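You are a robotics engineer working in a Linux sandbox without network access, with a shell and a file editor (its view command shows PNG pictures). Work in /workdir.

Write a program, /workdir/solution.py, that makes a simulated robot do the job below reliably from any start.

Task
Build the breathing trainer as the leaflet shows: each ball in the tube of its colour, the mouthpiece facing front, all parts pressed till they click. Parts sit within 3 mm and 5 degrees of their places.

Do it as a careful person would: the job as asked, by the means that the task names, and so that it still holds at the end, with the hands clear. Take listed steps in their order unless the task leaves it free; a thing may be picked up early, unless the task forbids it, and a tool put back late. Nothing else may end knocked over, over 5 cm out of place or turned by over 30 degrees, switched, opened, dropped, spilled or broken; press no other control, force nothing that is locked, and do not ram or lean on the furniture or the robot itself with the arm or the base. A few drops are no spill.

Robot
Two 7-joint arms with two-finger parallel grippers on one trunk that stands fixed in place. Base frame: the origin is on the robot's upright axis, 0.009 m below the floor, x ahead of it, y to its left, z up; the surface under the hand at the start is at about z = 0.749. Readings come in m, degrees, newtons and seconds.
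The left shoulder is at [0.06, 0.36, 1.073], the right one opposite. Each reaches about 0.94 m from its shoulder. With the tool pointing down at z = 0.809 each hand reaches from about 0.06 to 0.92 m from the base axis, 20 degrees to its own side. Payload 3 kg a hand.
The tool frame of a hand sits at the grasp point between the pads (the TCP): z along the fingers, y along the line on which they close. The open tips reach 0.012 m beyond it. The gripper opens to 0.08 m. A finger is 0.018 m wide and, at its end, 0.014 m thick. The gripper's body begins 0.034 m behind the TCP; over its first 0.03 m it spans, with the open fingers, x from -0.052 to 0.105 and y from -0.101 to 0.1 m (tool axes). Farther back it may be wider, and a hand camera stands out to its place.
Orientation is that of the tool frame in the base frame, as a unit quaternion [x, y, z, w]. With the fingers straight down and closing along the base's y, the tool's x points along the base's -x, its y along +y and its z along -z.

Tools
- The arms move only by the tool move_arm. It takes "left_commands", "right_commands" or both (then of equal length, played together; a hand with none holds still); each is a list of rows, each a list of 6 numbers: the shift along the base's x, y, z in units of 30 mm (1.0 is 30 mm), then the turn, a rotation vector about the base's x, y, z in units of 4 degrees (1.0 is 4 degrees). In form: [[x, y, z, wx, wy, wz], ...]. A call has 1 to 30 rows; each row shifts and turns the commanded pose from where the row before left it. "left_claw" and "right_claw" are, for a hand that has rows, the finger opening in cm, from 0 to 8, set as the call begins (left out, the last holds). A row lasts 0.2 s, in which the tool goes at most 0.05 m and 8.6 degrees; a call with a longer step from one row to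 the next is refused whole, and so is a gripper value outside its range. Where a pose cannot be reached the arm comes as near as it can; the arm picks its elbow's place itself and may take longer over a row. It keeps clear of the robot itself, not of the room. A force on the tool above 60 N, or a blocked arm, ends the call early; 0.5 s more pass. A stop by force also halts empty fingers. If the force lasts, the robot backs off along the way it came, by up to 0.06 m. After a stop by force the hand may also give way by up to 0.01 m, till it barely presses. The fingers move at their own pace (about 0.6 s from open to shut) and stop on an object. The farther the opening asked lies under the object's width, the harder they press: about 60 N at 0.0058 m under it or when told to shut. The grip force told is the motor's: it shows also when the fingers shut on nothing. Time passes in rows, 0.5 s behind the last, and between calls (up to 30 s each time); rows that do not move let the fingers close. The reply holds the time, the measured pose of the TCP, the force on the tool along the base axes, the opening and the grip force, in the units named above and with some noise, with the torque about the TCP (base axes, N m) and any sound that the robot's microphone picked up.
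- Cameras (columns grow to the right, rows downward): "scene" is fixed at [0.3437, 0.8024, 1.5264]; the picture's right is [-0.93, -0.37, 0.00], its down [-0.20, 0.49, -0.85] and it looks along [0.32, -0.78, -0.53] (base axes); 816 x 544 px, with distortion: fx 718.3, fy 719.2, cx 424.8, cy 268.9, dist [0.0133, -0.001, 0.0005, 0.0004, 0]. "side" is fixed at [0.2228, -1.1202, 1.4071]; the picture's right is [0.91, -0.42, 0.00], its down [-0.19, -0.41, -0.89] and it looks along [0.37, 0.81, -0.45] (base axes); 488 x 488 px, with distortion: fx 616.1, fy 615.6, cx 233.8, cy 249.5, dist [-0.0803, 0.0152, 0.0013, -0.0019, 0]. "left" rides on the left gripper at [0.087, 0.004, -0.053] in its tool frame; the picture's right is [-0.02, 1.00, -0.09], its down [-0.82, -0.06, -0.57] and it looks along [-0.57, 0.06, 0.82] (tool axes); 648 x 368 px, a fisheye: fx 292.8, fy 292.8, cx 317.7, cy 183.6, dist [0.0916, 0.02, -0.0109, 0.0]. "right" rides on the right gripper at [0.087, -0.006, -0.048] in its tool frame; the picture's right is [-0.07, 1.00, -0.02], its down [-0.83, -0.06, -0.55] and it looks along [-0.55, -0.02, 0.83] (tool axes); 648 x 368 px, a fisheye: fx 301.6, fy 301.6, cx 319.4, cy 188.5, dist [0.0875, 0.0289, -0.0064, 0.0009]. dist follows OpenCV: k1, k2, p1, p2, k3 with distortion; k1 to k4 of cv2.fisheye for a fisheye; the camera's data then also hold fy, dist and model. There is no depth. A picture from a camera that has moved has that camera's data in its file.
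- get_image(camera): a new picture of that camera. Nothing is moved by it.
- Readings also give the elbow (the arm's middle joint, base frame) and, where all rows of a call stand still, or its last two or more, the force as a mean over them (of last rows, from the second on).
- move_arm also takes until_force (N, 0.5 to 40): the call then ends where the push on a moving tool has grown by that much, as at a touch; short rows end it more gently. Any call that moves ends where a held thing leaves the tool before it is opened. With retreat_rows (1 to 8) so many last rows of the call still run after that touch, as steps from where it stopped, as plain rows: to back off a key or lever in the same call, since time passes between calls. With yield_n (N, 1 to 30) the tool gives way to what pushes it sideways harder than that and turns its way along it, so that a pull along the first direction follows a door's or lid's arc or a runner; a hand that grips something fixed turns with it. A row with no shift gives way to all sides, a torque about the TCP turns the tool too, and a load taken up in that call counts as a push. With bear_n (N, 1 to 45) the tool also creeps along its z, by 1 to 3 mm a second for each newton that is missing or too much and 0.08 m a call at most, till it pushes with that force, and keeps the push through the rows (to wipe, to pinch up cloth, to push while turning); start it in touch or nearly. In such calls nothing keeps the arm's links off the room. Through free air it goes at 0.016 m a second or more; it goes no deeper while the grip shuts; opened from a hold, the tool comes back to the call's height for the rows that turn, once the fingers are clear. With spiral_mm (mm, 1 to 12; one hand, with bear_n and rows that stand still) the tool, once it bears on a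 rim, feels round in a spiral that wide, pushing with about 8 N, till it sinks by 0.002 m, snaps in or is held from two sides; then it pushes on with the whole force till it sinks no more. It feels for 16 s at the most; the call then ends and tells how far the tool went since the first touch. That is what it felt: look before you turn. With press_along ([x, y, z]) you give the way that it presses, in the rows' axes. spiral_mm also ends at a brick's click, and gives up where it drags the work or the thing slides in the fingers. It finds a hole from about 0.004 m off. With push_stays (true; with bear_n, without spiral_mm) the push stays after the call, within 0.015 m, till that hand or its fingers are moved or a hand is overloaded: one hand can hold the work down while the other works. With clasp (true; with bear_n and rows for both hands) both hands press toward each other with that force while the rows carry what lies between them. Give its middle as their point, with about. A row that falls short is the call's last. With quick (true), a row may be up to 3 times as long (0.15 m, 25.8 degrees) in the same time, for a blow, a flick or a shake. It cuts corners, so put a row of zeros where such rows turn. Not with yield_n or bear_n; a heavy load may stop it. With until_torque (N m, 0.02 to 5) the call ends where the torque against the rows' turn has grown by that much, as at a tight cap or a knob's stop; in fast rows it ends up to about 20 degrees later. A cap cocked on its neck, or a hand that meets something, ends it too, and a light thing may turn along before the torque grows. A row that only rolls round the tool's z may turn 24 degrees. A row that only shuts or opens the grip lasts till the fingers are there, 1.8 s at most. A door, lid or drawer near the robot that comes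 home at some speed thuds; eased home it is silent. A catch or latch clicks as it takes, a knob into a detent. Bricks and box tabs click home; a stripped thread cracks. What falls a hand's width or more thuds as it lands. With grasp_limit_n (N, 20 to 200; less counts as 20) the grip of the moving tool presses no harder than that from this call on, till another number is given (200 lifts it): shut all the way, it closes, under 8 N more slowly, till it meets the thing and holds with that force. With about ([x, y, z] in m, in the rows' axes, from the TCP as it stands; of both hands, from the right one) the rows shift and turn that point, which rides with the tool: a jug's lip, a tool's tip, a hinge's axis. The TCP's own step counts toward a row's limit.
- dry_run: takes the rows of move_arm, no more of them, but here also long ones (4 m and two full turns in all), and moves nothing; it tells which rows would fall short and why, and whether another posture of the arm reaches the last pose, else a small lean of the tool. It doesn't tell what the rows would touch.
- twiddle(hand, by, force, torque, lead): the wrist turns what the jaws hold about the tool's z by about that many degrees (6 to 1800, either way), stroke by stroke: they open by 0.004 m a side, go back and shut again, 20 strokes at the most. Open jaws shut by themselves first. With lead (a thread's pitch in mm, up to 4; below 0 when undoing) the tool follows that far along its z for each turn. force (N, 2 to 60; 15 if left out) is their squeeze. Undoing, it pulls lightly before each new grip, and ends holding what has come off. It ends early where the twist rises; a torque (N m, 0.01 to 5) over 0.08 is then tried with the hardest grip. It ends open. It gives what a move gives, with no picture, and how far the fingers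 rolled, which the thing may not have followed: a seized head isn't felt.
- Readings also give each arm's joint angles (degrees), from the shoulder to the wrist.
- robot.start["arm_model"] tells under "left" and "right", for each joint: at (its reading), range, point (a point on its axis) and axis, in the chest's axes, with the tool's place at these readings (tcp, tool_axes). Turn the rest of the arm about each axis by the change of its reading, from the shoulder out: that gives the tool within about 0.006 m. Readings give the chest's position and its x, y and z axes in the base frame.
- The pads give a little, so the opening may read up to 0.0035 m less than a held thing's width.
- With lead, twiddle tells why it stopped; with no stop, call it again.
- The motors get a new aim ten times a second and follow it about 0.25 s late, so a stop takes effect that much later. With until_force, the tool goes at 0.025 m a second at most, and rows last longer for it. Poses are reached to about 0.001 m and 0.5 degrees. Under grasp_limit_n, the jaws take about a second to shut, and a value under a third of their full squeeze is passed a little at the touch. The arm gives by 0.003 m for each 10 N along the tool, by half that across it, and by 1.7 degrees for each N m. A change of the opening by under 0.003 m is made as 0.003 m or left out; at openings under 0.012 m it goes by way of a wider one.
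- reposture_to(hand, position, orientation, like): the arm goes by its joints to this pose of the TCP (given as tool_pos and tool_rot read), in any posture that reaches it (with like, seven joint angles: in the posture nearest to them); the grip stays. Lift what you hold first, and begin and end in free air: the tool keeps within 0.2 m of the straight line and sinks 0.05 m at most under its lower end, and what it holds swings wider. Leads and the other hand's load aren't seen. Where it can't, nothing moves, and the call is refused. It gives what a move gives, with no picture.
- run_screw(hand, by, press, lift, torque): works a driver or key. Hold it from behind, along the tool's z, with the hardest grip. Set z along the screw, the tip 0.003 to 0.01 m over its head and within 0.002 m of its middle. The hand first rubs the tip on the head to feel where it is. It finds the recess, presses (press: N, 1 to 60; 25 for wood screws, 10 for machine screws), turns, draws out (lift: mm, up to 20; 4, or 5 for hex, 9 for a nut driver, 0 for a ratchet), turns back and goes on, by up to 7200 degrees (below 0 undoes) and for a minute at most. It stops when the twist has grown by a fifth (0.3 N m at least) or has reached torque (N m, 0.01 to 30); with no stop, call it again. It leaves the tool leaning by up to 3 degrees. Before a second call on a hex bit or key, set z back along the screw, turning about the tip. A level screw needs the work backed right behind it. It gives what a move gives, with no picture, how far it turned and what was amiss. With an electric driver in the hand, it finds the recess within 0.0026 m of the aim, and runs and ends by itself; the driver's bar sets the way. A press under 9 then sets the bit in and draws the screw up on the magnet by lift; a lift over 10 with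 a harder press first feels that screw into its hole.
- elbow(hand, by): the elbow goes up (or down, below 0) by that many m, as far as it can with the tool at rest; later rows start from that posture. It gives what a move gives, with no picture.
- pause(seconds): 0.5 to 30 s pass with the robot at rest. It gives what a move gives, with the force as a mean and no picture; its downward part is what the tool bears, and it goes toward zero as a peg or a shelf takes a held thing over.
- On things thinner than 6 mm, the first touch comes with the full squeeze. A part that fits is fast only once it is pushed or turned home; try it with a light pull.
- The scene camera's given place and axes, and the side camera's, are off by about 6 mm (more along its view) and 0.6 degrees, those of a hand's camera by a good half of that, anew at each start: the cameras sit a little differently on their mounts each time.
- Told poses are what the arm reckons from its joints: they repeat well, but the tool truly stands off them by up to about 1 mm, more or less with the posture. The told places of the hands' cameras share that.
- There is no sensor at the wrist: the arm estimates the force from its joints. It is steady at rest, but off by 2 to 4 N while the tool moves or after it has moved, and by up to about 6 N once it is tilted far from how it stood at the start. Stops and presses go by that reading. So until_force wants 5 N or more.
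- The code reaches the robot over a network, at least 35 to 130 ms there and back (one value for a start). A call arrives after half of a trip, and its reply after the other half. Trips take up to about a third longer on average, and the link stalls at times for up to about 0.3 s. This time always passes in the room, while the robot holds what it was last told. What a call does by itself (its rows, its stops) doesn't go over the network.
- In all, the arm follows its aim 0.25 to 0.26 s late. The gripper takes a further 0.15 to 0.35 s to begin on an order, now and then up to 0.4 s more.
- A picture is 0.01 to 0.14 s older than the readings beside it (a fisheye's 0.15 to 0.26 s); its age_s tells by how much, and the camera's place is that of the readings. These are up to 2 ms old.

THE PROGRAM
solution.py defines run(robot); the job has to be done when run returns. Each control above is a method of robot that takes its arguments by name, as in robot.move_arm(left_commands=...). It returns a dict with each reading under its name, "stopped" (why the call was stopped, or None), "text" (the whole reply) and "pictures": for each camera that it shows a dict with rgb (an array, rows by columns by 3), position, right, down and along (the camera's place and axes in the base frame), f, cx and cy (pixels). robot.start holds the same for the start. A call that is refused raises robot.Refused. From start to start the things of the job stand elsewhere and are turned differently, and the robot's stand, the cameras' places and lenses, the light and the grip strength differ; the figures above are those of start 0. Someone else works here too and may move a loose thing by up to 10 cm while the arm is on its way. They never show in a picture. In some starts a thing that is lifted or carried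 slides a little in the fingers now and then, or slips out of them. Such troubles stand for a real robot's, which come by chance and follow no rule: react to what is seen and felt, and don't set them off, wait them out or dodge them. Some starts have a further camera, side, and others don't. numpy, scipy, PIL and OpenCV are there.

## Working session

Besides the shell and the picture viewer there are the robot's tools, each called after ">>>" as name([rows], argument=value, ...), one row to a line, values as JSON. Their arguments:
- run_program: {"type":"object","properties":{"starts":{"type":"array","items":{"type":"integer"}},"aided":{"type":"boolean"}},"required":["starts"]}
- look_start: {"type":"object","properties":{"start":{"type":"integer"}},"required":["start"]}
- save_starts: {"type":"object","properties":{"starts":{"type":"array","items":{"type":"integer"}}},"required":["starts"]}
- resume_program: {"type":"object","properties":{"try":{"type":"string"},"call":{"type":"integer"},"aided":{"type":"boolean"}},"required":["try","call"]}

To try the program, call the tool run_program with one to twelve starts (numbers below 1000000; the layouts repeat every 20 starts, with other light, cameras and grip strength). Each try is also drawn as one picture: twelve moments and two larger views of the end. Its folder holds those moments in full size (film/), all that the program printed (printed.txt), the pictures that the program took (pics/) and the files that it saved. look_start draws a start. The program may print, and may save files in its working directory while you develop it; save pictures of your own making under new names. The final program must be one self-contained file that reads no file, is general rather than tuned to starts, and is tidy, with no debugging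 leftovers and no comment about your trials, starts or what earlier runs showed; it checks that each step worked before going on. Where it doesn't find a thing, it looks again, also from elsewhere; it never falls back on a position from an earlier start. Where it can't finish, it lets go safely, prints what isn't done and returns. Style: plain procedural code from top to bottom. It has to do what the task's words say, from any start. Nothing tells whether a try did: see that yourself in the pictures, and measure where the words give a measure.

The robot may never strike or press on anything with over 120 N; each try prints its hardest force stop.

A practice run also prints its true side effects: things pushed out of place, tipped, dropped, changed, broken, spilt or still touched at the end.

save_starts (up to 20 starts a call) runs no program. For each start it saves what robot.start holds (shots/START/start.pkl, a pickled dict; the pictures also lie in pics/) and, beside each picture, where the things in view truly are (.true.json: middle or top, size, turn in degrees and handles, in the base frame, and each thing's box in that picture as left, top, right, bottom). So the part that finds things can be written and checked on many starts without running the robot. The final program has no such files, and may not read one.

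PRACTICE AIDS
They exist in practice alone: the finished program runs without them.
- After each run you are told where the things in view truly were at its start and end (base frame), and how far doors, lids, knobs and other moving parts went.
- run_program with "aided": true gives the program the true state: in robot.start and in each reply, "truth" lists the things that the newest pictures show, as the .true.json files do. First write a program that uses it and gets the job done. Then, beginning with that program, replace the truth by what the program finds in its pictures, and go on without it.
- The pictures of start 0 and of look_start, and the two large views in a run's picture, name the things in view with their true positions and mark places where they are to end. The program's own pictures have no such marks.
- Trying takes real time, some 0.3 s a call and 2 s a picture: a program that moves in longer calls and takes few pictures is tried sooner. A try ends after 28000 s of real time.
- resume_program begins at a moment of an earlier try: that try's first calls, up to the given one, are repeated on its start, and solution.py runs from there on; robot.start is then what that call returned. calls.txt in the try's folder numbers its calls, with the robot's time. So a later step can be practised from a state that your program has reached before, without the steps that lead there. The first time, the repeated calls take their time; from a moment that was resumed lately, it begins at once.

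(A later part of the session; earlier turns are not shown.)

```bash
                              [-0.05 * tools[:, :3, 2], 0.06 * UP], obstacles(job, name))
    return costs


def hand_points(job, hand, width):
    low, high = hand_boxes(job, hand, width)
    lattices = [np.meshgrid(*(np.linspace(a, b, int((b - a) / (0.005 if k < FINGER_BOXES else 0.014)) + 2)
                              for a, b in zip(low[k], high[k]))) for k in range(len(low))]
    return np.vstack([np.stack(lattice, -1).reshape(-1, 3) for lattice in lattices])


def meeting(job, giver, give, take):
    """The cheapest pose in the air of a part that one hand holds by a grasp and the other takes by another."""
    across = unit((take[:3, 2] - give[:3, 2]) * SIDE[giver])
    downward = unit(take[:3, 2] + give[:3, 2] + 1e-4 * np.cross(across, give[:3, 1]))
    level = np.array([np.cross(downward, across), across, -downward])
    angles = np.array(list(product(range(0, 360, 30), (0, -25, 25), (0, -30, 30))))
    rotations = Rotation.from_euler("yxz", angles, degrees=True).as_matrix() @ level
    poses = np.array([frame(rotation, np.array([x, y, job["bench"] + 0.26]) - rotation @ give[:3, 3])
                      for rotation in rotations for x, y in ((0.6, 0.0), (0.58, 0.12), (0.58, -0.12), (0.66, 0.0))])
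    costs = 2 * ramp(within_bench(job, poses[:, :3, 3]), 0.05, -0.05)
    stands = [(giver, give), (OTHER[giver], take)]
    for hand, grasp in stands + [(hand, grasp @ frame(position=-HOVER * UP)) for hand, grasp in stands]:
        able = np.isfinite(costs) & (lean_of(poses @ grasp) < 100)
        costs[~able] = np.inf
        costs[able] += 0.5 * inverse(job, hand, poses[able] @ grasp)[1] + (lean_of(poses[able] @ grasp) / 180) ** 2
    points = thinned(obstacles(job), 0.01)
    for k in np.argsort(costs)[:min(30, np.isfinite(costs).sum())]:
        if all(clearance(hand_boxes(job, hand, 0.08), [poses[k] @ grasp], points)[0] > 0.02 for hand, grasp in stands):
            return costs[k], poses[k]
    return np.inf, None


def plan_handover(job, giver, give, width, grasps, costs, tries):
    """How the other hand best takes over, given what its grasps cost: cost, grasp's index and part's pose."""
    apart = angle_between(grasps["tool"][:, :3, 2], give[:3, 2])
    costs = np.where(apart > 75, costs + ramp(apart, 110, 75), np.inf)
    points = apply(give, hand_points(job, giver, width + PLAY))
    for taken in np.unique(grasps["width"]):
        able = np.isfinite(costs) & (grasps["width"] == taken)
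        gaps = clearance(hand_boxes(job, OTHER[giver], taken + PLAY), grasps["tool"][able], points, 0.02)
        costs[able] += np.where(gaps > 0.003, 1.5 * ramp(gaps, 0.02, 0) ** 2, np.inf)
    best = (np.inf, None, None)
    for k in np.argsort(costs)[:tries]:
        if costs[k] + 0.3 < best[0]:
            cost, pose = meeting(job, giver, give, grasps["tool"][k])
            best = min(best, (cost + costs[k], k, pose), key=lambda plan: plan[0])
    return best


def least_by_family(grasps, costs):
    least = np.full(grasps["family"].max() + 1, np.inf)
    np.minimum.at(least, grasps["family"], costs)
    return least[grasps["family"]]


def plan_route(job, name, goals, may_hand_over):
    """The cheapest way to pick a part up so that it can be set at one of some goals (cost and pose), or None."""
    grasps, best = grasps_of(job, name), {"cost": np.inf}
    picks = {hand: pick_costs(job, hand, name, grasps) for hand in HANDS}

    def route(cost, hand, k, onward=None):
        grasp = np.linalg.inv(job["poses"][name]) @ picks[hand][0][k]
        found = {"cost": cost, "hand": hand, "grasp": grasp, "width": grasps["width"][k], "onward": onward}
        return found if cost < best["cost"] else best

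    for goal_cost, goal in sorted(goals, key=lambda goal: goal[0]):
        for hand, (_, costs) in picks.items():
            able = goal_cost + least_by_family(grasps, costs) < best["cost"]
            costs = goal_cost + costs + least_by_family(grasps, place_costs(job, hand, name, goal, grasps, able))
            best = route(costs.min(), hand, costs.argmin())
    for hand, (tools, costs) in picks.items() if may_hand_over else []:
        if costs.min() + 3 < best["cost"]:
            onward = place_costs(job, OTHER[hand], name, goals[0][1], grasps, np.ones(len(costs), bool))
            onward = least_by_family(grasps, onward)
            for k in np.argsort(costs)[:40]:
                if costs[k] + onward.min() + 3.5 < best["cost"]:
                    give = np.linalg.inv(job["poses"][name]) @ tools[k]
                    cost = plan_handover(job, hand, give, grasps["width"][k], grasps, onward, 4)[0]
                    best = route(costs[k] + cost + 2.5, hand, k, (grasps, onward))
    return best if np.isfinite(best["cost"]) else None


def placing(job, hand, goals):
    """The cheapest of some goals for what a hand holds, as it sits in the fingers: cost and tool pose."""
    hold, best = job["held"][hand], (np.inf, None)
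    name, model = hold["name"], job["models"][hold["name"]]
    grasp = np.linalg.inv(hold["pose"])
    tools = np.array([frame(turn(UP, yaw)) @ grasp for yaw in (range(0, 360, 10) if model["round"] else [0])])
    grasps = {"tool": tools, "width": np.full(len(tools), hold["width"]), "cost": 0.0}
    for goal_cost, goal in sorted(goals, key=lambda goal: goal[0]):
        if goal_cost < best[0]:
            placed, rise = above_floor(job, name, goal, goal @ tools, grasps["width"])
            costs = goal_cost + place_costs(job, hand, name, goal, grasps, rise < 0.008) + 200 * rise
            best = min(best, (costs.min(), placed[costs.argmin()]), key=lambda plan: plan[0])
    return best


def fingertip_pose(job, spots, width, points, pitches, ways=()):
    """The cheapest way to set the fingertips' lowest edge on one of some spots: cost, hand and tool pose."""
    tools = np.array([frame(tool_rotation(yaw, pitch), spot) @ frame(position=(-0.009 * np.sign(pitch), 0, -FINGER_TIP))
                      for spot in spots for yaw in ANY_TURN for pitch in pitches])
    best = (np.inf, None, None)
    for hand in HANDS:
        costs = pose_costs(job, hand, tools, np.full(len(tools), width), [0.04 * UP, *ways], points)
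        costs += np.linalg.norm(tool_pose(job, hand)[:3, 3] - spots[0])
        best = min(best, (costs.min(), hand, tools[costs.argmin()]), key=lambda plan: plan[0])
    return best
E
cat > src/p8_handle.py <<'E'


# ---------------------------------------------------------------- handling

HARDEST_PRESS = 50.0


def still_holds(job, hand):
    return hand in job["held"] and opening(job, hand) > 0.6 * job["held"][hand]["width"]


def grip(job, hand, name, width):
    """Shuts the fingers on a part and checks that they stop at its width."""
    set_fingers(job, hand, 0.0, grasp_limit_n=30 if "ball" in name else 200)
    call(job, "pause", seconds=0.5)
    if not -0.0055 < opening(job, hand) - width < 0.004:
        set_fingers(job, hand, max(width, opening(job, hand)) + PLAY)
        back_off(job, hand)
        raise Setback("the fingers did not get the %s" % name)


def take_hold(job, hand, name):
    """Notes that a hand has a part; the fingers have centred it."""
    pose = np.linalg.inv(tool_pose(job, hand)) @ job["poses"][name]
    skin = apply(pose, job["models"][name]["skin"])
    across = skin[(np.abs(skin[:, [0, 2]]) < 0.01).all(1), 1]
    pose[1, 3] -= (across.min(initial=0) + across.max(initial=0)) / 2
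    job["held"] = {hand: {"name": name, "pose": pose, "width": opening(job, hand), "lay": job["poses"][name]}}


def back_off(job, hand, distance=0.05):
    """Draws the fingers back along their length."""
    steer(job, hand, tool_pose(job, hand) @ frame(position=-distance * UP), pace=0.01)


def let_go(job, hand, play=0.007):
    job["held"].pop(hand, None)
    set_fingers(job, hand, opening(job, hand) + play)
    call(job, "pause", seconds=0.5)
    back_off(job, hand)


def check_hold(job, hand, views):
    """Measures how a part sits in the fingers."""
    if not still_holds(job, hand):
        raise Setback("the part left the fingers")
    hold, tool = job["held"][hand], tool_pose(job, hand)
    name, ball = hold["name"], "ball" in hold["name"]
    spread = (0.002, 0.0003, 0.002) + ((0.01, 0.01, 0.01) if ball else (0.4, 5.0, 1.5))
    best = fit(job, name, tool @ hold["pose"], views, tool, spread, (12, 7, 4, 2))
    if best[1] < SURE[job["models"][name]["type"]]:
        slips = product((0, -0.006, 0.006), (0, -0.006, 0.006, 0.012), [0] if ball else range(-40, 41, 10))
        guesses = np.array([tool @ frame(turn(EY, tilt), (x, 0, z)) @ hold["pose"] for x, z, tilt in slips])
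        guesses = guesses[np.argsort(-paint_score(job, name, guesses, views))[:30]]
        slipped = max((fit(job, name, guess, views, tool, spread, (12, 7, 4, 2)) for guess in guesses),
                      key=lambda found: found[1])
        best = slipped if slipped[1] > best[1] + 0.07 else best
    if best[1] > 0.3:
        hold["pose"], job["poses"][name] = np.linalg.inv(tool) @ best[0], best[0]


def pick(job, name, route, views):
    """Takes a part up, after a last look from just above it."""
    hand, width = route["hand"], route["width"]
    park(job, OTHER[hand])
    set_fingers(job, hand, width + PLAY)
    travel(job, hand, job["poses"][name] @ route["grasp"] @ frame(position=-HOVER * UP))
    view = take_picture(job, hand)
    pose = fit_on_bench(job, name, job["poses"][name], views + [view], (4, 2))[0]
    if fit_on_bench(job, name, pose, [view], (3, 2))[1] < 0.3:
        raise Setback("the %s is no longer where it was" % name)
    set_pose(job, name, pose)
    tool = above_floor(job, name, pose, (pose @ route["grasp"])[None], width)[0][0]
    steer(job, hand, tool @ frame(position=-0.025 * UP), until_force=8)
    move(job, hand, [tool], until_force=8)
    if np.linalg.norm((tool_pose(job, hand) - tool)[:3, 3]) > 0.004:
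        back_off(job, hand)
        raise Setback("the fingers met something on their way to the %s" % name)
    grip(job, hand, name, width)
    take_hold(job, hand, name)
    steer(job, hand, shifted(tool, 0.04 * UP), pace=0.01)
    check_hold(job, hand, [take_picture(job, hand)])


def hand_over(job, giver, grasps, costs):
    """Passes a part to the other hand, which takes it by a grasp that suits its seat."""
    hold, taker = job["held"][giver], OTHER[giver]
    name, give = hold["name"], np.linalg.inv(hold["pose"])
    cost, k, pose = plan_handover(job, giver, give, hold["width"], grasps, costs, 20)
    if not np.isfinite(cost):
        raise Setback("the %s can't be passed on as it is held" % name)
    take, width = grasps["tool"][k], grasps["width"][k]
    travel(job, giver, pose @ give)
    set_fingers(job, taker, width + PLAY)
    aside = shifted(pose @ take @ frame(position=-HOVER * UP), 0.1 * SIDE[taker] * EY)
    travel(job, taker, overhead(job, taker, aside, 0.0)[0])
    steer(job, taker, pose @ take @ frame(position=-HOVER * UP), pace=0.015)
    check_hold(job, giver, [take_picture(job, hand) for hand in HANDS])
    tool = job["poses"][name] @ take
    points = apply(tool_pose(job, giver), hand_points(job, giver, hold["width"]))
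    if clearance(hand_boxes(job, taker, width), [tool], points)[0] < 0.0005:
        raise Setback("the %s has slid too far to be passed on" % name)
    steer(job, taker, tool @ frame(position=-0.03 * UP), until_force=10)
    steer(job, taker, tool, until_force=10)
    grip(job, taker, name, width)
    take_hold(job, taker, name)
    job["held"][taker]["lay"] = hold["lay"]
    let_go(job, giver, PLAY)
    aside = shifted(tool_pose(job, giver), 0.1 * SIDE[giver] * EY)
    move(job, giver, [overhead(job, giver, aside, 0.0)[0]])
    park(job, giver)
    check_hold(job, taker, [take_picture(job, taker)])


def spare_places(job, name, lay, keep_free):
    """Goals (cost and pose) at which a part can wait in easy reach, upright or as it lay."""
    model, goals = job["models"][name], []
    front = heading(job["poses"]["base"][:3, 0]) if job["fitted"] else -90.0
    points = np.vstack([obstacles(job, name), keep_free])
    for extra, rotation in [(0.0, np.eye(3))] + [(1.0, lay[:3, :3])] * bool(lay[2, 2] < 0.9):
        radius = np.linalg.norm(((model["corners"] - model["middle"]) @ rotation.T)[:, :2], axis=1).max()
        for cost, spot in free_spots(job, points, radius, 4, lay[:3, 3]):
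            for yaw in [0] if model["round"] and not extra else range(-180, 180, 30):
                goals.append((cost + extra + abs(yaw) / 90 * (not extra),
                              resting(job, name, turn(UP, front + yaw) @ rotation, spot)))
    return goals


def put_down(job, hand, goals):
    """Sets what a hand holds on the bench, by touch."""
    for height in (0.05, 0.012):
        cost, tool = placing(job, hand, goals)
        if not np.isfinite(cost):
            raise Setback("there is no place to put the %s down" % job["held"][hand]["name"])
        travel(job, hand, shifted(tool, height * UP))
        if height > 0.02:
            check_hold(job, hand, [take_picture(job, hand)])
    move(job, hand, [shifted(tool, -0.002 * UP)], pace=0.002, until_force=5)
    if tool_pose(job, hand)[2, 3] > tool[2, 3] + 0.008:
        raise Setback("something is in the way on the bench")
    let_go(job, hand)


def touch(job, hand, tool, width, beyond):
    """Lowers the fingertips to a pose and beyond till they meet something. Tells whether they did."""
    park(job, OTHER[hand])
    set_fingers(job, hand, width)
    travel(job, hand, shifted(tool, 0.02 * UP))
    return not move(job, hand, [shifted(tool, -beyond * UP)], pace=0.002, until_force=6)


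def nudge(job, hand, way):
    """Shifts the pose that the arm aims at, which lies beyond the tool while it presses."""
    count = int(np.linalg.norm(way) / 0.005) + 1
    rows = [(np.append(way, np.zeros(3)) / 0.03 / count).tolist()] * count
    return not call(job, "move_arm", **{hand + "_commands": rows})["stopped"]


def press(job, hand, limit, lowest, clicks):
    """Pushes down till a little past a new click, or to a force or a height; then eases off."""
    start, aimed = tool_pose(job, hand)[2, 3], 0.0
    while upward_force(job, hand) < limit and tool_pose(job, hand)[2, 3] > lowest and aimed < 0.06:
        step = np.clip((limit - upward_force(job, hand)) / 5000, 0.001, 0.003)
        aimed += step
        if not nudge(job, hand, -step * UP):
            return
        if job["clicks"] > clicks:
            limit, clicks = min(limit, upward_force(job, hand) + 8), np.inf
    nudge(job, hand, max(0.0, aimed - (start - tool_pose(job, hand)[2, 3]) - 0.0005) * UP)


def drag(job, name):
    """Slides a flat part toward an arm under a fingertip."""
    pose, model, best = job["poses"][name], job["models"][name], (np.inf,)
    skin, points = apply(pose, model["skin"]), obstacles(job, name)
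    others, middle = cKDTree(points[:, :2]), middle_of(job, name)
    shoulder = min((arm["point"][0] for arm in job["arms"].values()), key=lambda point: np.linalg.norm(point - middle))
    for veer, length in product((0, -25, 25, -50, 50), (0.12, 0.08, 0.04)):
        way = length * turn(UP, veer) @ unit((shoulder - middle) * [1, 1, 0])
        room = min(others.query((skin + share * way)[:, :2])[0].min() for share in (0.35, 0.7, 1.0))
        extra = abs(veer) / 30 - 25 * length + 4 * ramp(room, 0.04, 0)
        if room > 0.005 and within_bench(job, middle + way) > 0.02 and extra < best[0]:
            spot = np.append((middle + 0.016 * unit(way))[:2], skin[:, 2].max())
            cost, hand, tool = fingertip_pose(job, [spot], 0.02, points, range(-45, 46, 15), [way])
            best = min(best, (cost + extra, hand, tool, way), key=lambda plan: plan[0])
    if not np.isfinite(best[0]):
        raise Setback("the %s can be neither gripped nor slid" % name)
    _, hand, tool, way = best
    if touch(job, hand, tool, 0.02, 0.006):
        move(job, hand, [shifted(tool_pose(job, hand), way)], pace=0.005, bear_n=7, press_along=[0, 0, -1])
        job["poses"][name] = shifted(pose, way)
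    steer(job, hand, shifted(tool_pose(job, hand), 0.05 * UP))


def move_aside(job, name, keep_free):
    """Brings a loose part to a free place in easy reach. Tells whether there was a way to."""
    views = locate(job, name)
    goals = spare_places(job, name, job["poses"][name], keep_free)
    route = plan_route(job, name, goals, False)
    if route:
        pick(job, name, route, views)
        put_down(job, route["hand"], goals)
    elif name == "top":
        drag(job, name)
    return bool(route) or name == "top"


def work_area(job, base):
    """Points on the bench under and round a base, where the hands need room."""
    x, y = np.meshgrid(np.arange(-0.1, 0.101, 0.01), np.arange(-0.14, 0.081, 0.01))
    return apply(base, np.stack([x.ravel(), y.ravel(), 0 * x.ravel()], 1) * job["scale"])


def recover(job):
    """After a setback: frees the hands and sets down what one still holds."""
    for hand in sorted(HANDS, key=lambda hand: hand in job["held"]):
        if hand in job["held"] and not still_holds(job, hand):
            hold = job["held"].pop(hand)
            set_pose(job, hold["name"], resting(job, hold["name"], hold["lay"][:3, :3], tool_pose(job, hand)[:3, 3]))
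        if tool_pose(job, hand)[2, 3] < job["bench"] + 0.2:
            move(job, hand, [shifted(tool_pose(job, hand), 0.04 * UP)], pace=0.01)
        if hand in job["held"]:
            hold = job["held"][hand]
            park(job, OTHER[hand])
            keep_free = work_area(job, job["poses"]["base"])[:0 if hold["name"] == "base" else None]
            put_down(job, hand, spare_places(job, hold["name"], hold["lay"], keep_free) + [(6.0, hold["lay"])])
E
cat > src/p9_build.py <<'E'


# ---------------------------------------------------------------- building

# Where fingertips press on a part that sits in its seat (mm), and how far they are open (m).
PRESS_SPOTS = {"tube": ((0, 0, TUBE_LENGTH), 0.014), "top": ((0, -3, 18), 0.03),
               "filter": ((0, 0, FILTER_HEIGHT), 0.0), "mouthpiece": ((0, -2, 36), 0.0)}


def work_places(job):
    """Poses of the base that face the robot in reach of both hands: cost, pose and the parts in the way."""
    skins = {name: thinned(apply(pose, job["models"][name]["skin"]), 0.008)
             for name, pose in job["poses"].items() if name != "base"}
    skins["clutter"] = job["clutter"][np.abs(job["clutter"][:, 1]) < 0.35]
    poses = [frame(turn(UP, yaw), (x, y, job["bench"]))
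             for x, y, yaw in product(np.arange(0.58, 0.75, 0.015), np.arange(-0.15, 0.151, 0.015), (-90, -105, -75))]
    places = []
    for pose in [job["poses"]["base"]] + poses:
        cost = np.sum(((pose[:2, 3] - (0.64, 0.0)) / (0.07, 0.1)) ** 2) + (wrap(heading(pose[:3, 0]) + 90) / 25) ** 2
        cost += 10 * ramp(within_bench(job, apply(pose, job["models"]["base"]["corners"])).min(), 0.0, -0.04)
        blocking = []
        for name, skin in skins.items():
            x, y, _ = unapply(pose, skin).T / job["scale"]
            if ((np.abs(x) < 0.085) & (np.abs(y) < 0.071)).any():
                blocking.append(name)
                cost += 100 if name == "clutter" else 4 if "ball" in name else 1.3
            elif ((np.abs(x) < 0.105) & (np.abs(y + 0.025) < 0.115)).any():
                cost += 0.4
        places.append((cost - 0.7 * (not places), pose, blocking if places else []))
    return sorted(places, key=lambda place: place[0])


def bring_base(job):
    """Makes room and carries the base by its post to where both hands can work on it."""
    for _ in range(8):
        places = work_places(job)
        least, pose, blocking = places[0]
        if pose is job["poses"]["base"]:
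            return
        if blocking and "clutter" not in blocking:
            if any(move_aside(job, name, work_area(job, pose)) for name in blocking):
                continue
        views = locate(job, "base")
        goals = [(cost, pose) for cost, pose, blocking in work_places(job)
                 if not blocking and pose is not job["poses"]["base"]][:12]
        route = plan_route(job, "base", goals, False)
        if not route:
            goals = spare_places(job, "base", job["poses"]["base"], np.zeros((0, 3)))
            route = plan_route(job, "base", goals, False)
        if route:
            pick(job, "base", route, views)
            put_down(job, route["hand"], goals)
            locate(job, "base")
        else:
            make_room(job, "base")


def make_room(job, name):
    """Moves away the nearest loose part that can be moved."""
    skin = thinned(apply(job["poses"][name], job["models"][name]["skin"]), 0.008)
    gaps = {other: gap_to(job, other, skin).min() for other in job["poses"] if other not in [name, "base"] + job["fitted"]}
    keep_free = np.vstack([work_area(job, job["poses"]["base"]), middle_of(job, name) + circle(0.06, 0)])
    if not any(move_aside(job, other, keep_free) for other in sorted(gaps, key=gaps.get) if gaps[other] < 0.12):
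        raise Setback("there is no way to get at the %s" % name)


def release_pose(job, name):
    """Where the hand lets go of a part: in its seat, or for a ball in its tube's mouth."""
    seat, depth = seat_of(job, name)
    return (shifted(seat, (depth - 0.001) * UP), 0.004) if "ball" in name else (seat, depth)


def check_base(job, view):
    """Follows the base in a picture. Tells whether it stands about where it stood."""
    pose, agreed = fit_on_bench(job, "base", job["poses"]["base"], [view], (14, 8, 4, 2))
    if agreed > 0.4:
        set_pose(job, "base", pose)
    return agreed > 0.4


def line_up(job, hand, name):
    """Brings a held part just over its seat, measuring both on the way. Gives the tool pose that seats it."""
    for _ in range(3):
        goal, depth = release_pose(job, name)
        cost, tool = placing(job, hand, [(0.0, goal)])
        if not np.isfinite(cost):
            raise Setback("the %s can't be brought to its seat as it is held" % name)
        in_front = -0.035 * goal[:3, 1] * (name in ("filter", "mouthpiece"))
        travel(job, hand, overhead(job, hand, shifted(tool, in_front + (depth + 0.035) * UP), 0.0)[0])
        for _ in range(2):
            view = take_picture(job, hand)
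            check_hold(job, hand, [view])
            if not check_base(job, view):
                break
            goal, in_hand = release_pose(job, name)[0], job["held"][hand]["pose"]
            if job["models"][name]["round"]:
                rotation = (tool @ in_hand)[:3, :3]
                goal[:3, :3] = swing(rotation[:, 2], UP) @ rotation
            wanted = above_floor(job, name, goal, (goal @ np.linalg.inv(in_hand))[None], opening(job, hand))[0][0]
            if np.abs(wanted - tool)[:3, :3].max() > 0.12 or np.abs(wanted - tool)[:3, 3].max() > 0.012:
                break
            tool = wanted
            steer(job, hand, shifted(tool, (depth + 0.006) * UP), until_force=8)
        else:
            return tool
        if not check_base(job, view):
            steer(job, hand, shifted(tool_pose(job, hand), 0.02 * UP))
            locate(job, "base")
    raise Setback("the %s could not be lined up with its seat" % name)


def insert(job, hand, name):
    """Pushes a held part into its seat and lets go. Tells whether it clicked."""
    clicks = job["clicks"]
    for _ in range(3):
        tool = line_up(job, hand, name)
        depth = release_pose(job, name)[1]
        move(job, hand, [tool], pace=0.002, until_force=7)
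        if "ball" in name:
            let_go(job, hand, 0.009)
            return True
        inside = tool[2, 3] + depth - 0.005
        if tool_pose(job, hand)[2, 3] > inside:
            press(job, hand, 12, inside - 0.001, clicks)
        if tool_pose(job, hand)[2, 3] > inside and job["clicks"] == clicks:
            call(job, "move_arm", **{hand + "_commands": [[0.0] * 6] * 3}, bear_n=15, spiral_mm=4, press_along=[0, 0, -1])
        if tool_pose(job, hand)[2, 3] < inside or job["clicks"] > clicks:
            press(job, hand, HARDEST_PRESS, tool[2, 3] - 0.0035, clicks)
            if job["clicks"] == clicks:
                check_hold(job, hand, [take_picture(job, hand)])
            if job["clicks"] > clicks or job["poses"][name][2, 3] < seat_of(job, name)[0][2, 3] + 0.55 * depth:
                let_go(job, hand)
                return job["clicks"] > clicks
        steer(job, hand, shifted(tool_pose(job, hand), (depth + 0.01) * UP), pace=0.005)
    raise Setback("the %s does not go into its seat" % name)


def press_home(job, name):
    """Presses a part that stands in its seat with the fingertips. Tells whether it clicked."""
    spot, width = PRESS_SPOTS[job["models"][name]["type"]]
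    spot = apply(seat_of(job, name)[0], np.array(spot) * job["scale"] / 1000) + 0.002 * UP
    cost, hand, tool = fingertip_pose(job, [spot], width, obstacles(job, name), range(-40, 41, 10))
    clicks = job["clicks"]
    if np.isfinite(cost):
        if touch(job, hand, tool, width, 0.005):
            press(job, hand, HARDEST_PRESS + 3, tool[2, 3] - 0.007, clicks)
        steer(job, hand, shifted(tool, 0.04 * UP), pace=0.01)
    return job["clicks"] > clicks


def ball_shows(job, name, views):
    """Whether a ball's crown shows over the deck, inside its tube."""
    crown = apply(seat_of(job, name)[0], lathe([(2, 10), (5, 9)]) * job["scale"] / 1000)
    shares = [paint_match(colours_at(job, view, project(job, view, crown[None])), PAINT[name.split()[0]]).mean()
              for view in views]
    return max(shares, default=0.0) > 0.1


def is_seated(job, name, views):
    """Whether pictures show a part in its seat."""
    if "ball" in name:
        return ball_shows(job, name, views)
    seat, middle = seat_of(job, name)[0], job["models"][name]["middle"]
    spread = (0.003, 0.003, 0.003, 2.0, 2.0, 0.01 if job["models"][name]["round"] else 5.0)
    pose, agreed = fit(job, name, seat, views, frame(position=apply(seat, middle)), spread)
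    return agreed > 0.3 and np.linalg.norm(apply(pose, middle) - apply(seat, middle)) < 0.004


def view_trainer(job, name):
    """Pictures of a part's seat from the front."""
    for _ in range(2):
        base = job["poses"]["base"]
        aim = (middle_of(job, name) + apply(base, 0.03 * UP)) / 2
        views = look(job, aim, 2, 0.21, side=-3 * base[:3, 1])
        pose, agreed = fit_on_bench(job, "base", base, views, (14, 8, 4, 2))
        if agreed > 0.45:
            set_pose(job, "base", pose)
            break
        locate(job, "base")
    return views


def fetch(job, name):
    """Gets a part into a hand, by a grasp with which it can be seated. Gives that hand."""
    for attempt in range(5):
        views = locate(job, name)
        route = plan_route(job, name, [(0.0, release_pose(job, name)[0])], "ball" not in name)
        if route:
            pick(job, name, route, views)
            if route["onward"]:
                hand_over(job, route["hand"], *route["onward"])
            return next(iter(job["held"]))
        if attempt == 2:
            make_room(job, "base")
        elif not move_aside(job, name, work_area(job, job["poses"]["base"])):
            make_room(job, name)
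    raise Setback("no grasp brings the %s to its seat" % name)


def fit_part(job, name):
    """Fetches a part, seats it and checks that it is home."""
    clicked = name not in job["fitted"] and insert(job, fetch(job, name), name)
    job["fitted"] = list(dict.fromkeys(job["fitted"] + [name]))
    set_pose(job, "base", job["poses"]["base"])
    views = view_trainer(job, name)
    if not clicked and "ball" not in name:
        clicked = press_home(job, name)
        views = view_trainer(job, name)
    if not is_seated(job, name, views) and (not clicked or "ball" in name):
        job["fitted"].remove(name)
        raise Setback("the %s is not in its seat" % name)
    if not clicked and "ball" not in name:
        print("The %s sits in its place and was pressed hard, but no click was heard." % name)


def persist(job, step, *arguments):
    """Tries a step till it works. Tells whether it did."""
    for attempt in range(6):
        try:
            if attempt:
                recover(job)
            step(job, *arguments)
            return True
        except (Setback, job["robot"].Refused) as trouble:
            print("Setback: %s." % trouble)
    return False


def clear_hands(job):
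    recover(job)
    for hand in HANDS:
        park(job, hand)


def start_job(robot):
    """All that the program knows; the bench's height and the kit's scale are first guesses."""
    job = {"robot": robot, "reading": robot.start, "clicks": 0, "bench": 0.745, "order": COLOURS,
           "shapes": kit_shapes(COLOURS), "poses": {}, "held": {}, "fitted": [], "gains": {}, "lenses": {},
           "clutter": np.zeros((1, 3)), "dice": np.random.default_rng(0),
           "arms": {hand: read_arm(robot.start, hand) for hand in HANDS},
           "mounts": {hand: np.eye(4) for hand in HANDS}}
    for hand in HANDS:
        camera = make_view(job, hand, robot.start["pictures"][hand])["told"]
        job["lenses"][hand] = np.linalg.inv(tool_pose(job, hand)) @ camera
    set_scale(job, 1.0)
    return job


def run(robot):
    job = start_job(robot)
    ready = persist(job, survey)
    if ready:
        persist(job, bring_base)
    left, middle, right = job["order"]
    to_do = [colour + kind for kind in (" tube", " ball") for colour in (middle, left, right)]
    to_do += ["top", "filter", "mouthpiece"]
    while ready and to_do and persist(job, fit_part, to_do[0]):
        to_do.pop(0)
    persist(job, clear_hands)
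    print("Not done: " + ", ".join(to_do) + "." if to_do else "The breathing trainer is built.")
E
cat > dev/harness.py <<'E'


# ======== DEV HARNESS
import pickle,time,traceback
TN={'base':'trainer base','top':'trainer top','filter':'breath filter','mouthpiece':'mouthpiece',**{c+' tube':c+' banded tube' for c in COLOURS},**{c+' ball':c+' ball' for c in COLOURS}}
_S=dict(n=0,TR={},job=None,depth=0,k=0); _F=open('trace.txt','w')
def _log(*a): _F.write(f"{_S['n']:4d} "+' '*_S['depth']+' '.join(str(x) for x in a)+'\n'); _F.flush()
def _mm(v): return '('+' '.join(f'{1000*x:.1f}' for x in v)+')'
def _err(job,name):
    t=_S['TR'].get(TN[name])
    if not t or name not in job['poses']: return ''
    p=job['poses'][name]; s=f"err{_mm(middle_of(job,name)-t['centre'])}"
    if 'ball' not in name: s+=f" tilt {angle_between(p[:3,2],UP):.0f}/{t['tilt']}"
    if not job['models'][name]['round']: s+=f" yaw {heading(p[:3,0]):.0f}/{t['yaw']:.0f}"
    return s+(f" age{_S['n']-t['n']}" if _S['n']-t['n']>3 else '')
def _dump(job,tag,*extra):
    pickle.dump(({k:v for k,v in job.items() if k not in('robot','shapes','models')},_S['TR'],extra),open(f"d{_S['n']:04d}_{tag.replace(' ','_')}.pkl",'wb'))
_call=call
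def call(job,control,**a):
    _S['job']=job; _S['n']+=1; r=_call(job,control,**a)
    for t in r.get('truth',[]) if control=='get_image' else []: _S['TR'][t['name']]=dict(t,n=_S['n'])
    h='left' if 'left_commands' in a else 'right'
    if r.get('heard'): _log('heard',r['heard'],[round(upward_force(job,h)) for h in HANDS])
    if r.get('stopped'): _log('stopped',r['stopped'][11:80],_mm(tool_pose(job,h)[:3,3]))
    if control=='reposture_to' or 'spiral_mm' in a: _log('!!',control,'spiral' if 'spiral_mm' in a else '')
    if control=='dry_run' and 'fall short' in r['text']: _log('dry',r['text'][:200].replace('\n',' '),joint_angles(job,h))
    return r
def _wrap(fn,before=None,after=None):
    f=globals()[fn]
    def g(job,*a,**k):
        t=time.process_time()
        if before: _log(fn,before(job,*a))
        _S['depth']+=1
        try: r=f(job,*a,**k)
        except Exception as e:
            if not hasattr(e,'seen'): e.seen=1; _log('!! EXC in',fn,repr(e)[:200],[x.name for x in traceback.extract_tb(e.__traceback__)][1:6]); _dump(job,'exc')
            raise
        finally: _S['depth']-=1
        if after: _log(fn,'->',after(job,r,*a),f'[{time.process_time()-t:.0f}s]' if time.process_time()-t>4 else '')
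        return r
    globals()[fn]=g
def _tool(T): return f'{_mm(T[:3,3])} lean {lean_of(T):.0f} yaw {yaw_of(T):.0f}'
for _f in('bring_base','recover'): _wrap(_f,lambda job:'')
for _f in('move_aside','make_room','drag','fit_part','hand_over','put_down'): _wrap(_f,lambda job,n,*a:n)
_wrap('pick')
_wrap('survey',None,lambda job,r:(_dump(job,'survey'),f"scale {job['scale']:.3f}/{_S['TR'].get('trainer base',{'size':[0]})['size'][0]/.14:.3f} {job['order']} {_err(job,'base')} missing {[n for n in TN if n not in job['poses']]}")[1])
_wrap('feel_bench',lambda job:round(job['bench'],4),lambda job,r:f"{r} {job['bench']:.4f} {_S['TR'].get('trainer base',{}).get('foot_top_z')}")
_wrap('inspect',None,lambda job,r,n,l:(_dump(job,'inspect '+n,n,r),f"{n} {r[0]:.2f} at {_mm(r[1][:3,3])} tilt {angle_between(r[1][:3,2],UP):.0f} {_err(dict(job,poses={n:r[1]}),n)}")[1])
_wrap('plan_route',None,lambda job,r,n,g,m:(_dump(job,'plan '+n,n,g,m),f"{n} "+(f"{r['cost']:.1f} {r['hand']} handover={bool(r['onward'])} at{_mm(r['grasp'][:3,3])} {_tool(job['poses'][n]@r['grasp'])}" if r else 'NONE'))[1])
def _hold(job,r,h,v):
    n=job['held'][h]['name']; _dump(job,'hold '+n,n,h,v); return f"{n} {agreement(job,n,job['poses'][n],v):.2f} w{opening(job,h)*1000:.1f} f{job['reading'][h+'_grasp_force']:.0f} {_err(job,n)}"
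_wrap('check_hold',None,_hold)
_wrap('check_base',None,lambda job,r,v:f"{r} {agreement(job,'base',job['poses']['base'],[v]):.2f} {_err(job,'base')}")
_wrap('line_up',None,lambda job,r,h,n:h+_tool(r))
_wrap('press',None,lambda job,r,h,l,lo,c:f"limit {l} above lowest {1000*(tool_pose(job,h)[2,3]-lo):.1f} f {upward_force(job,h):.0f}")
_wrap('insert',None,lambda job,r,*a:r)
_wrap('press_home',None,lambda job,r,*a:r)
_wrap('is_seated',None,lambda job,r,n,v:(_dump(job,'seated '+n,n,v),f"{'' if r else '!! '}{n} {r} {agreement(job,n,job['poses'][n],v):.2f} {_err(job,n)}")[1])
_run=run
def run(robot):
    t=time.process_time(); _run(robot); job=_S['job']
    if 'truth' in robot.start:
        call(job,'get_image',camera='scene'); b=_S['TR']['trainer base']; set_scale(job,b['size'][0]/.14)
        set_pose(job,'base',frame(turn(UP,b['yaw']),b['centre'][:2]+[b['foot_top_z'][0]]))
        _log('FINAL',*[n.replace(' ','')[:7]+_err(job,n)[3:] for n in job['fitted']])
    _log('cpu',round(time.process_time()-t))
E
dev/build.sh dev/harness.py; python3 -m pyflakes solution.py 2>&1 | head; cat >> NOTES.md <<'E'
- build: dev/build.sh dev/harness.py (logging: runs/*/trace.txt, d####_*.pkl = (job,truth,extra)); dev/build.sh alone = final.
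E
```

```text
1965 solution.py
python3.13: No module named pyflakes
```

>>> run_program(starts=[17], aided=true)

```text
start 17: the program crashed; ended at 231 s after 181 calls; force stops 0; side effects: none; picture: runs/012_start17/film.png
truly, at the start (base frame, m): trainer base middle [0.713, -0.136, 0.792], turned -112.0 degrees; red ball middle [0.764, -0.377, 0.753], turned 13.0 degrees; yellow ball middle [0.694, -0.314, 0.753], turned -132.0 degrees; green ball middle [0.703, -0.339, 0.756], turned -9.0 degrees; red banded tube middle [0.805, 0.026, 0.787], turned -136.0 degrees; yellow banded tube middle [0.764, 0.1, 0.787], turned -108.0 degrees; green banded tube middle [0.709, 0.016, 0.748], turned -37.0 degrees; trainer top middle [0.509, -0.386, 0.742], turned -80.0 degrees; breath filter middle [0.617, -0.4, 0.758], turned -173.0 degrees; mouthpiece middle [0.57, 0.038, 0.759], turned -121.0 degrees; white dust cap middle [0.589, 0.261, 0.742], turned -64.0 degrees; ball holder middle [0.729, -0.346, 0.739], turned -42.0 degrees; burn gel box middle [0.534, -0.629, 0.748], turned -130.0 degrees; cold pack box middle [0.645, -0.615, 0.75], turned -100.0 degrees; blue dust cap middle [0.663, 0.247, 0.742], turned -46.0 degrees; foil blanket box middle [0.756, -0.624, 0.748], turned -137.0 degrees
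truly, at the end (base frame, m): trainer base middle [0.713, -0.136, 0.792], turned -112.0 degrees; red ball middle [0.764, -0.377, 0.753], turned 13.0 degrees; yellow ball middle [0.694, -0.314, 0.753], turned -132.0 degrees; green ball middle [0.703, -0.339, 0.756], turned -9.0 degrees; red banded tube middle [0.805, 0.026, 0.787], turned -136.0 degrees; yellow banded tube middle [0.764, 0.1, 0.787], turned -108.0 degrees; green banded tube middle [0.709, 0.016, 0.748], turned -37.0 degrees; trainer top middle [0.509, -0.386, 0.742], turned -80.0 degrees; breath filter middle [0.617, -0.4, 0.758], turned -173.0 degrees; mouthpiece middle [0.57, 0.038, 0.759], turned -121.0 degrees; ball holder middle [0.729, -0.346, 0.739], turned -42.0 degrees; leaflet middle [0.99, -0.034, 0.866], turned -114.0 degrees; grooved post middle [0.819, 0.23, 0.825], turned -63.0 degrees; white eye cup middle [0.658, 0.423, 0.755], turned -138.0 degrees; top sign middle [0.631, 0.611, 0.756], turned -111.0 degrees; white dust cap middle [0.589, 0.261, 0.742], turned -64.0 degrees
Traceback (most recent call last):
  File "solution.py", line 1960, in run
    t=time.process_time(); _run(robot); job=_S['job']
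                           ~~~~^^^^^^^
  File "solution.py", line 1890, in run
    ready = persist(job, survey)
  File "solution.py", line 1861, in persist
    step(job, *arguments)
    ~~~~^^^^^^^^^^^^^^^^^
  File "solution.py", line 1933, in g
    try: r=f(job,*a,**k)
           ~^^^^^^^^^^^^
  File "solution.py", line 1209, in survey
    job["order"] = socket_colours(job, close)
                   ~~~~~~~~~~~~~~^^^^^^^^^^^^
  File "solution.py", line 1171, in socket_colours
    return max(permutations(COLOURS), key=lambda order: sum(match[colour][k] for k, colour in enumerate(order)))
               ^^^^^^^^^^^^
NameError: name 'permutations' is not defined
```

```bash
cd /workdir; cut -c1-220 runs/012_start17/trace.txt | head -150
```

```text
 126  feel_bench 0.7334
 131   stopped row 12 (right hand): the force on the tool changed by as much as was  (587.3 -64.7 744.9)
 132  feel_bench -> True 0.7329 [0.733, 0.851] 
 181  !! EXC in survey NameError("name 'permutations' is not defined") ['survey', 'socket_colours']
```

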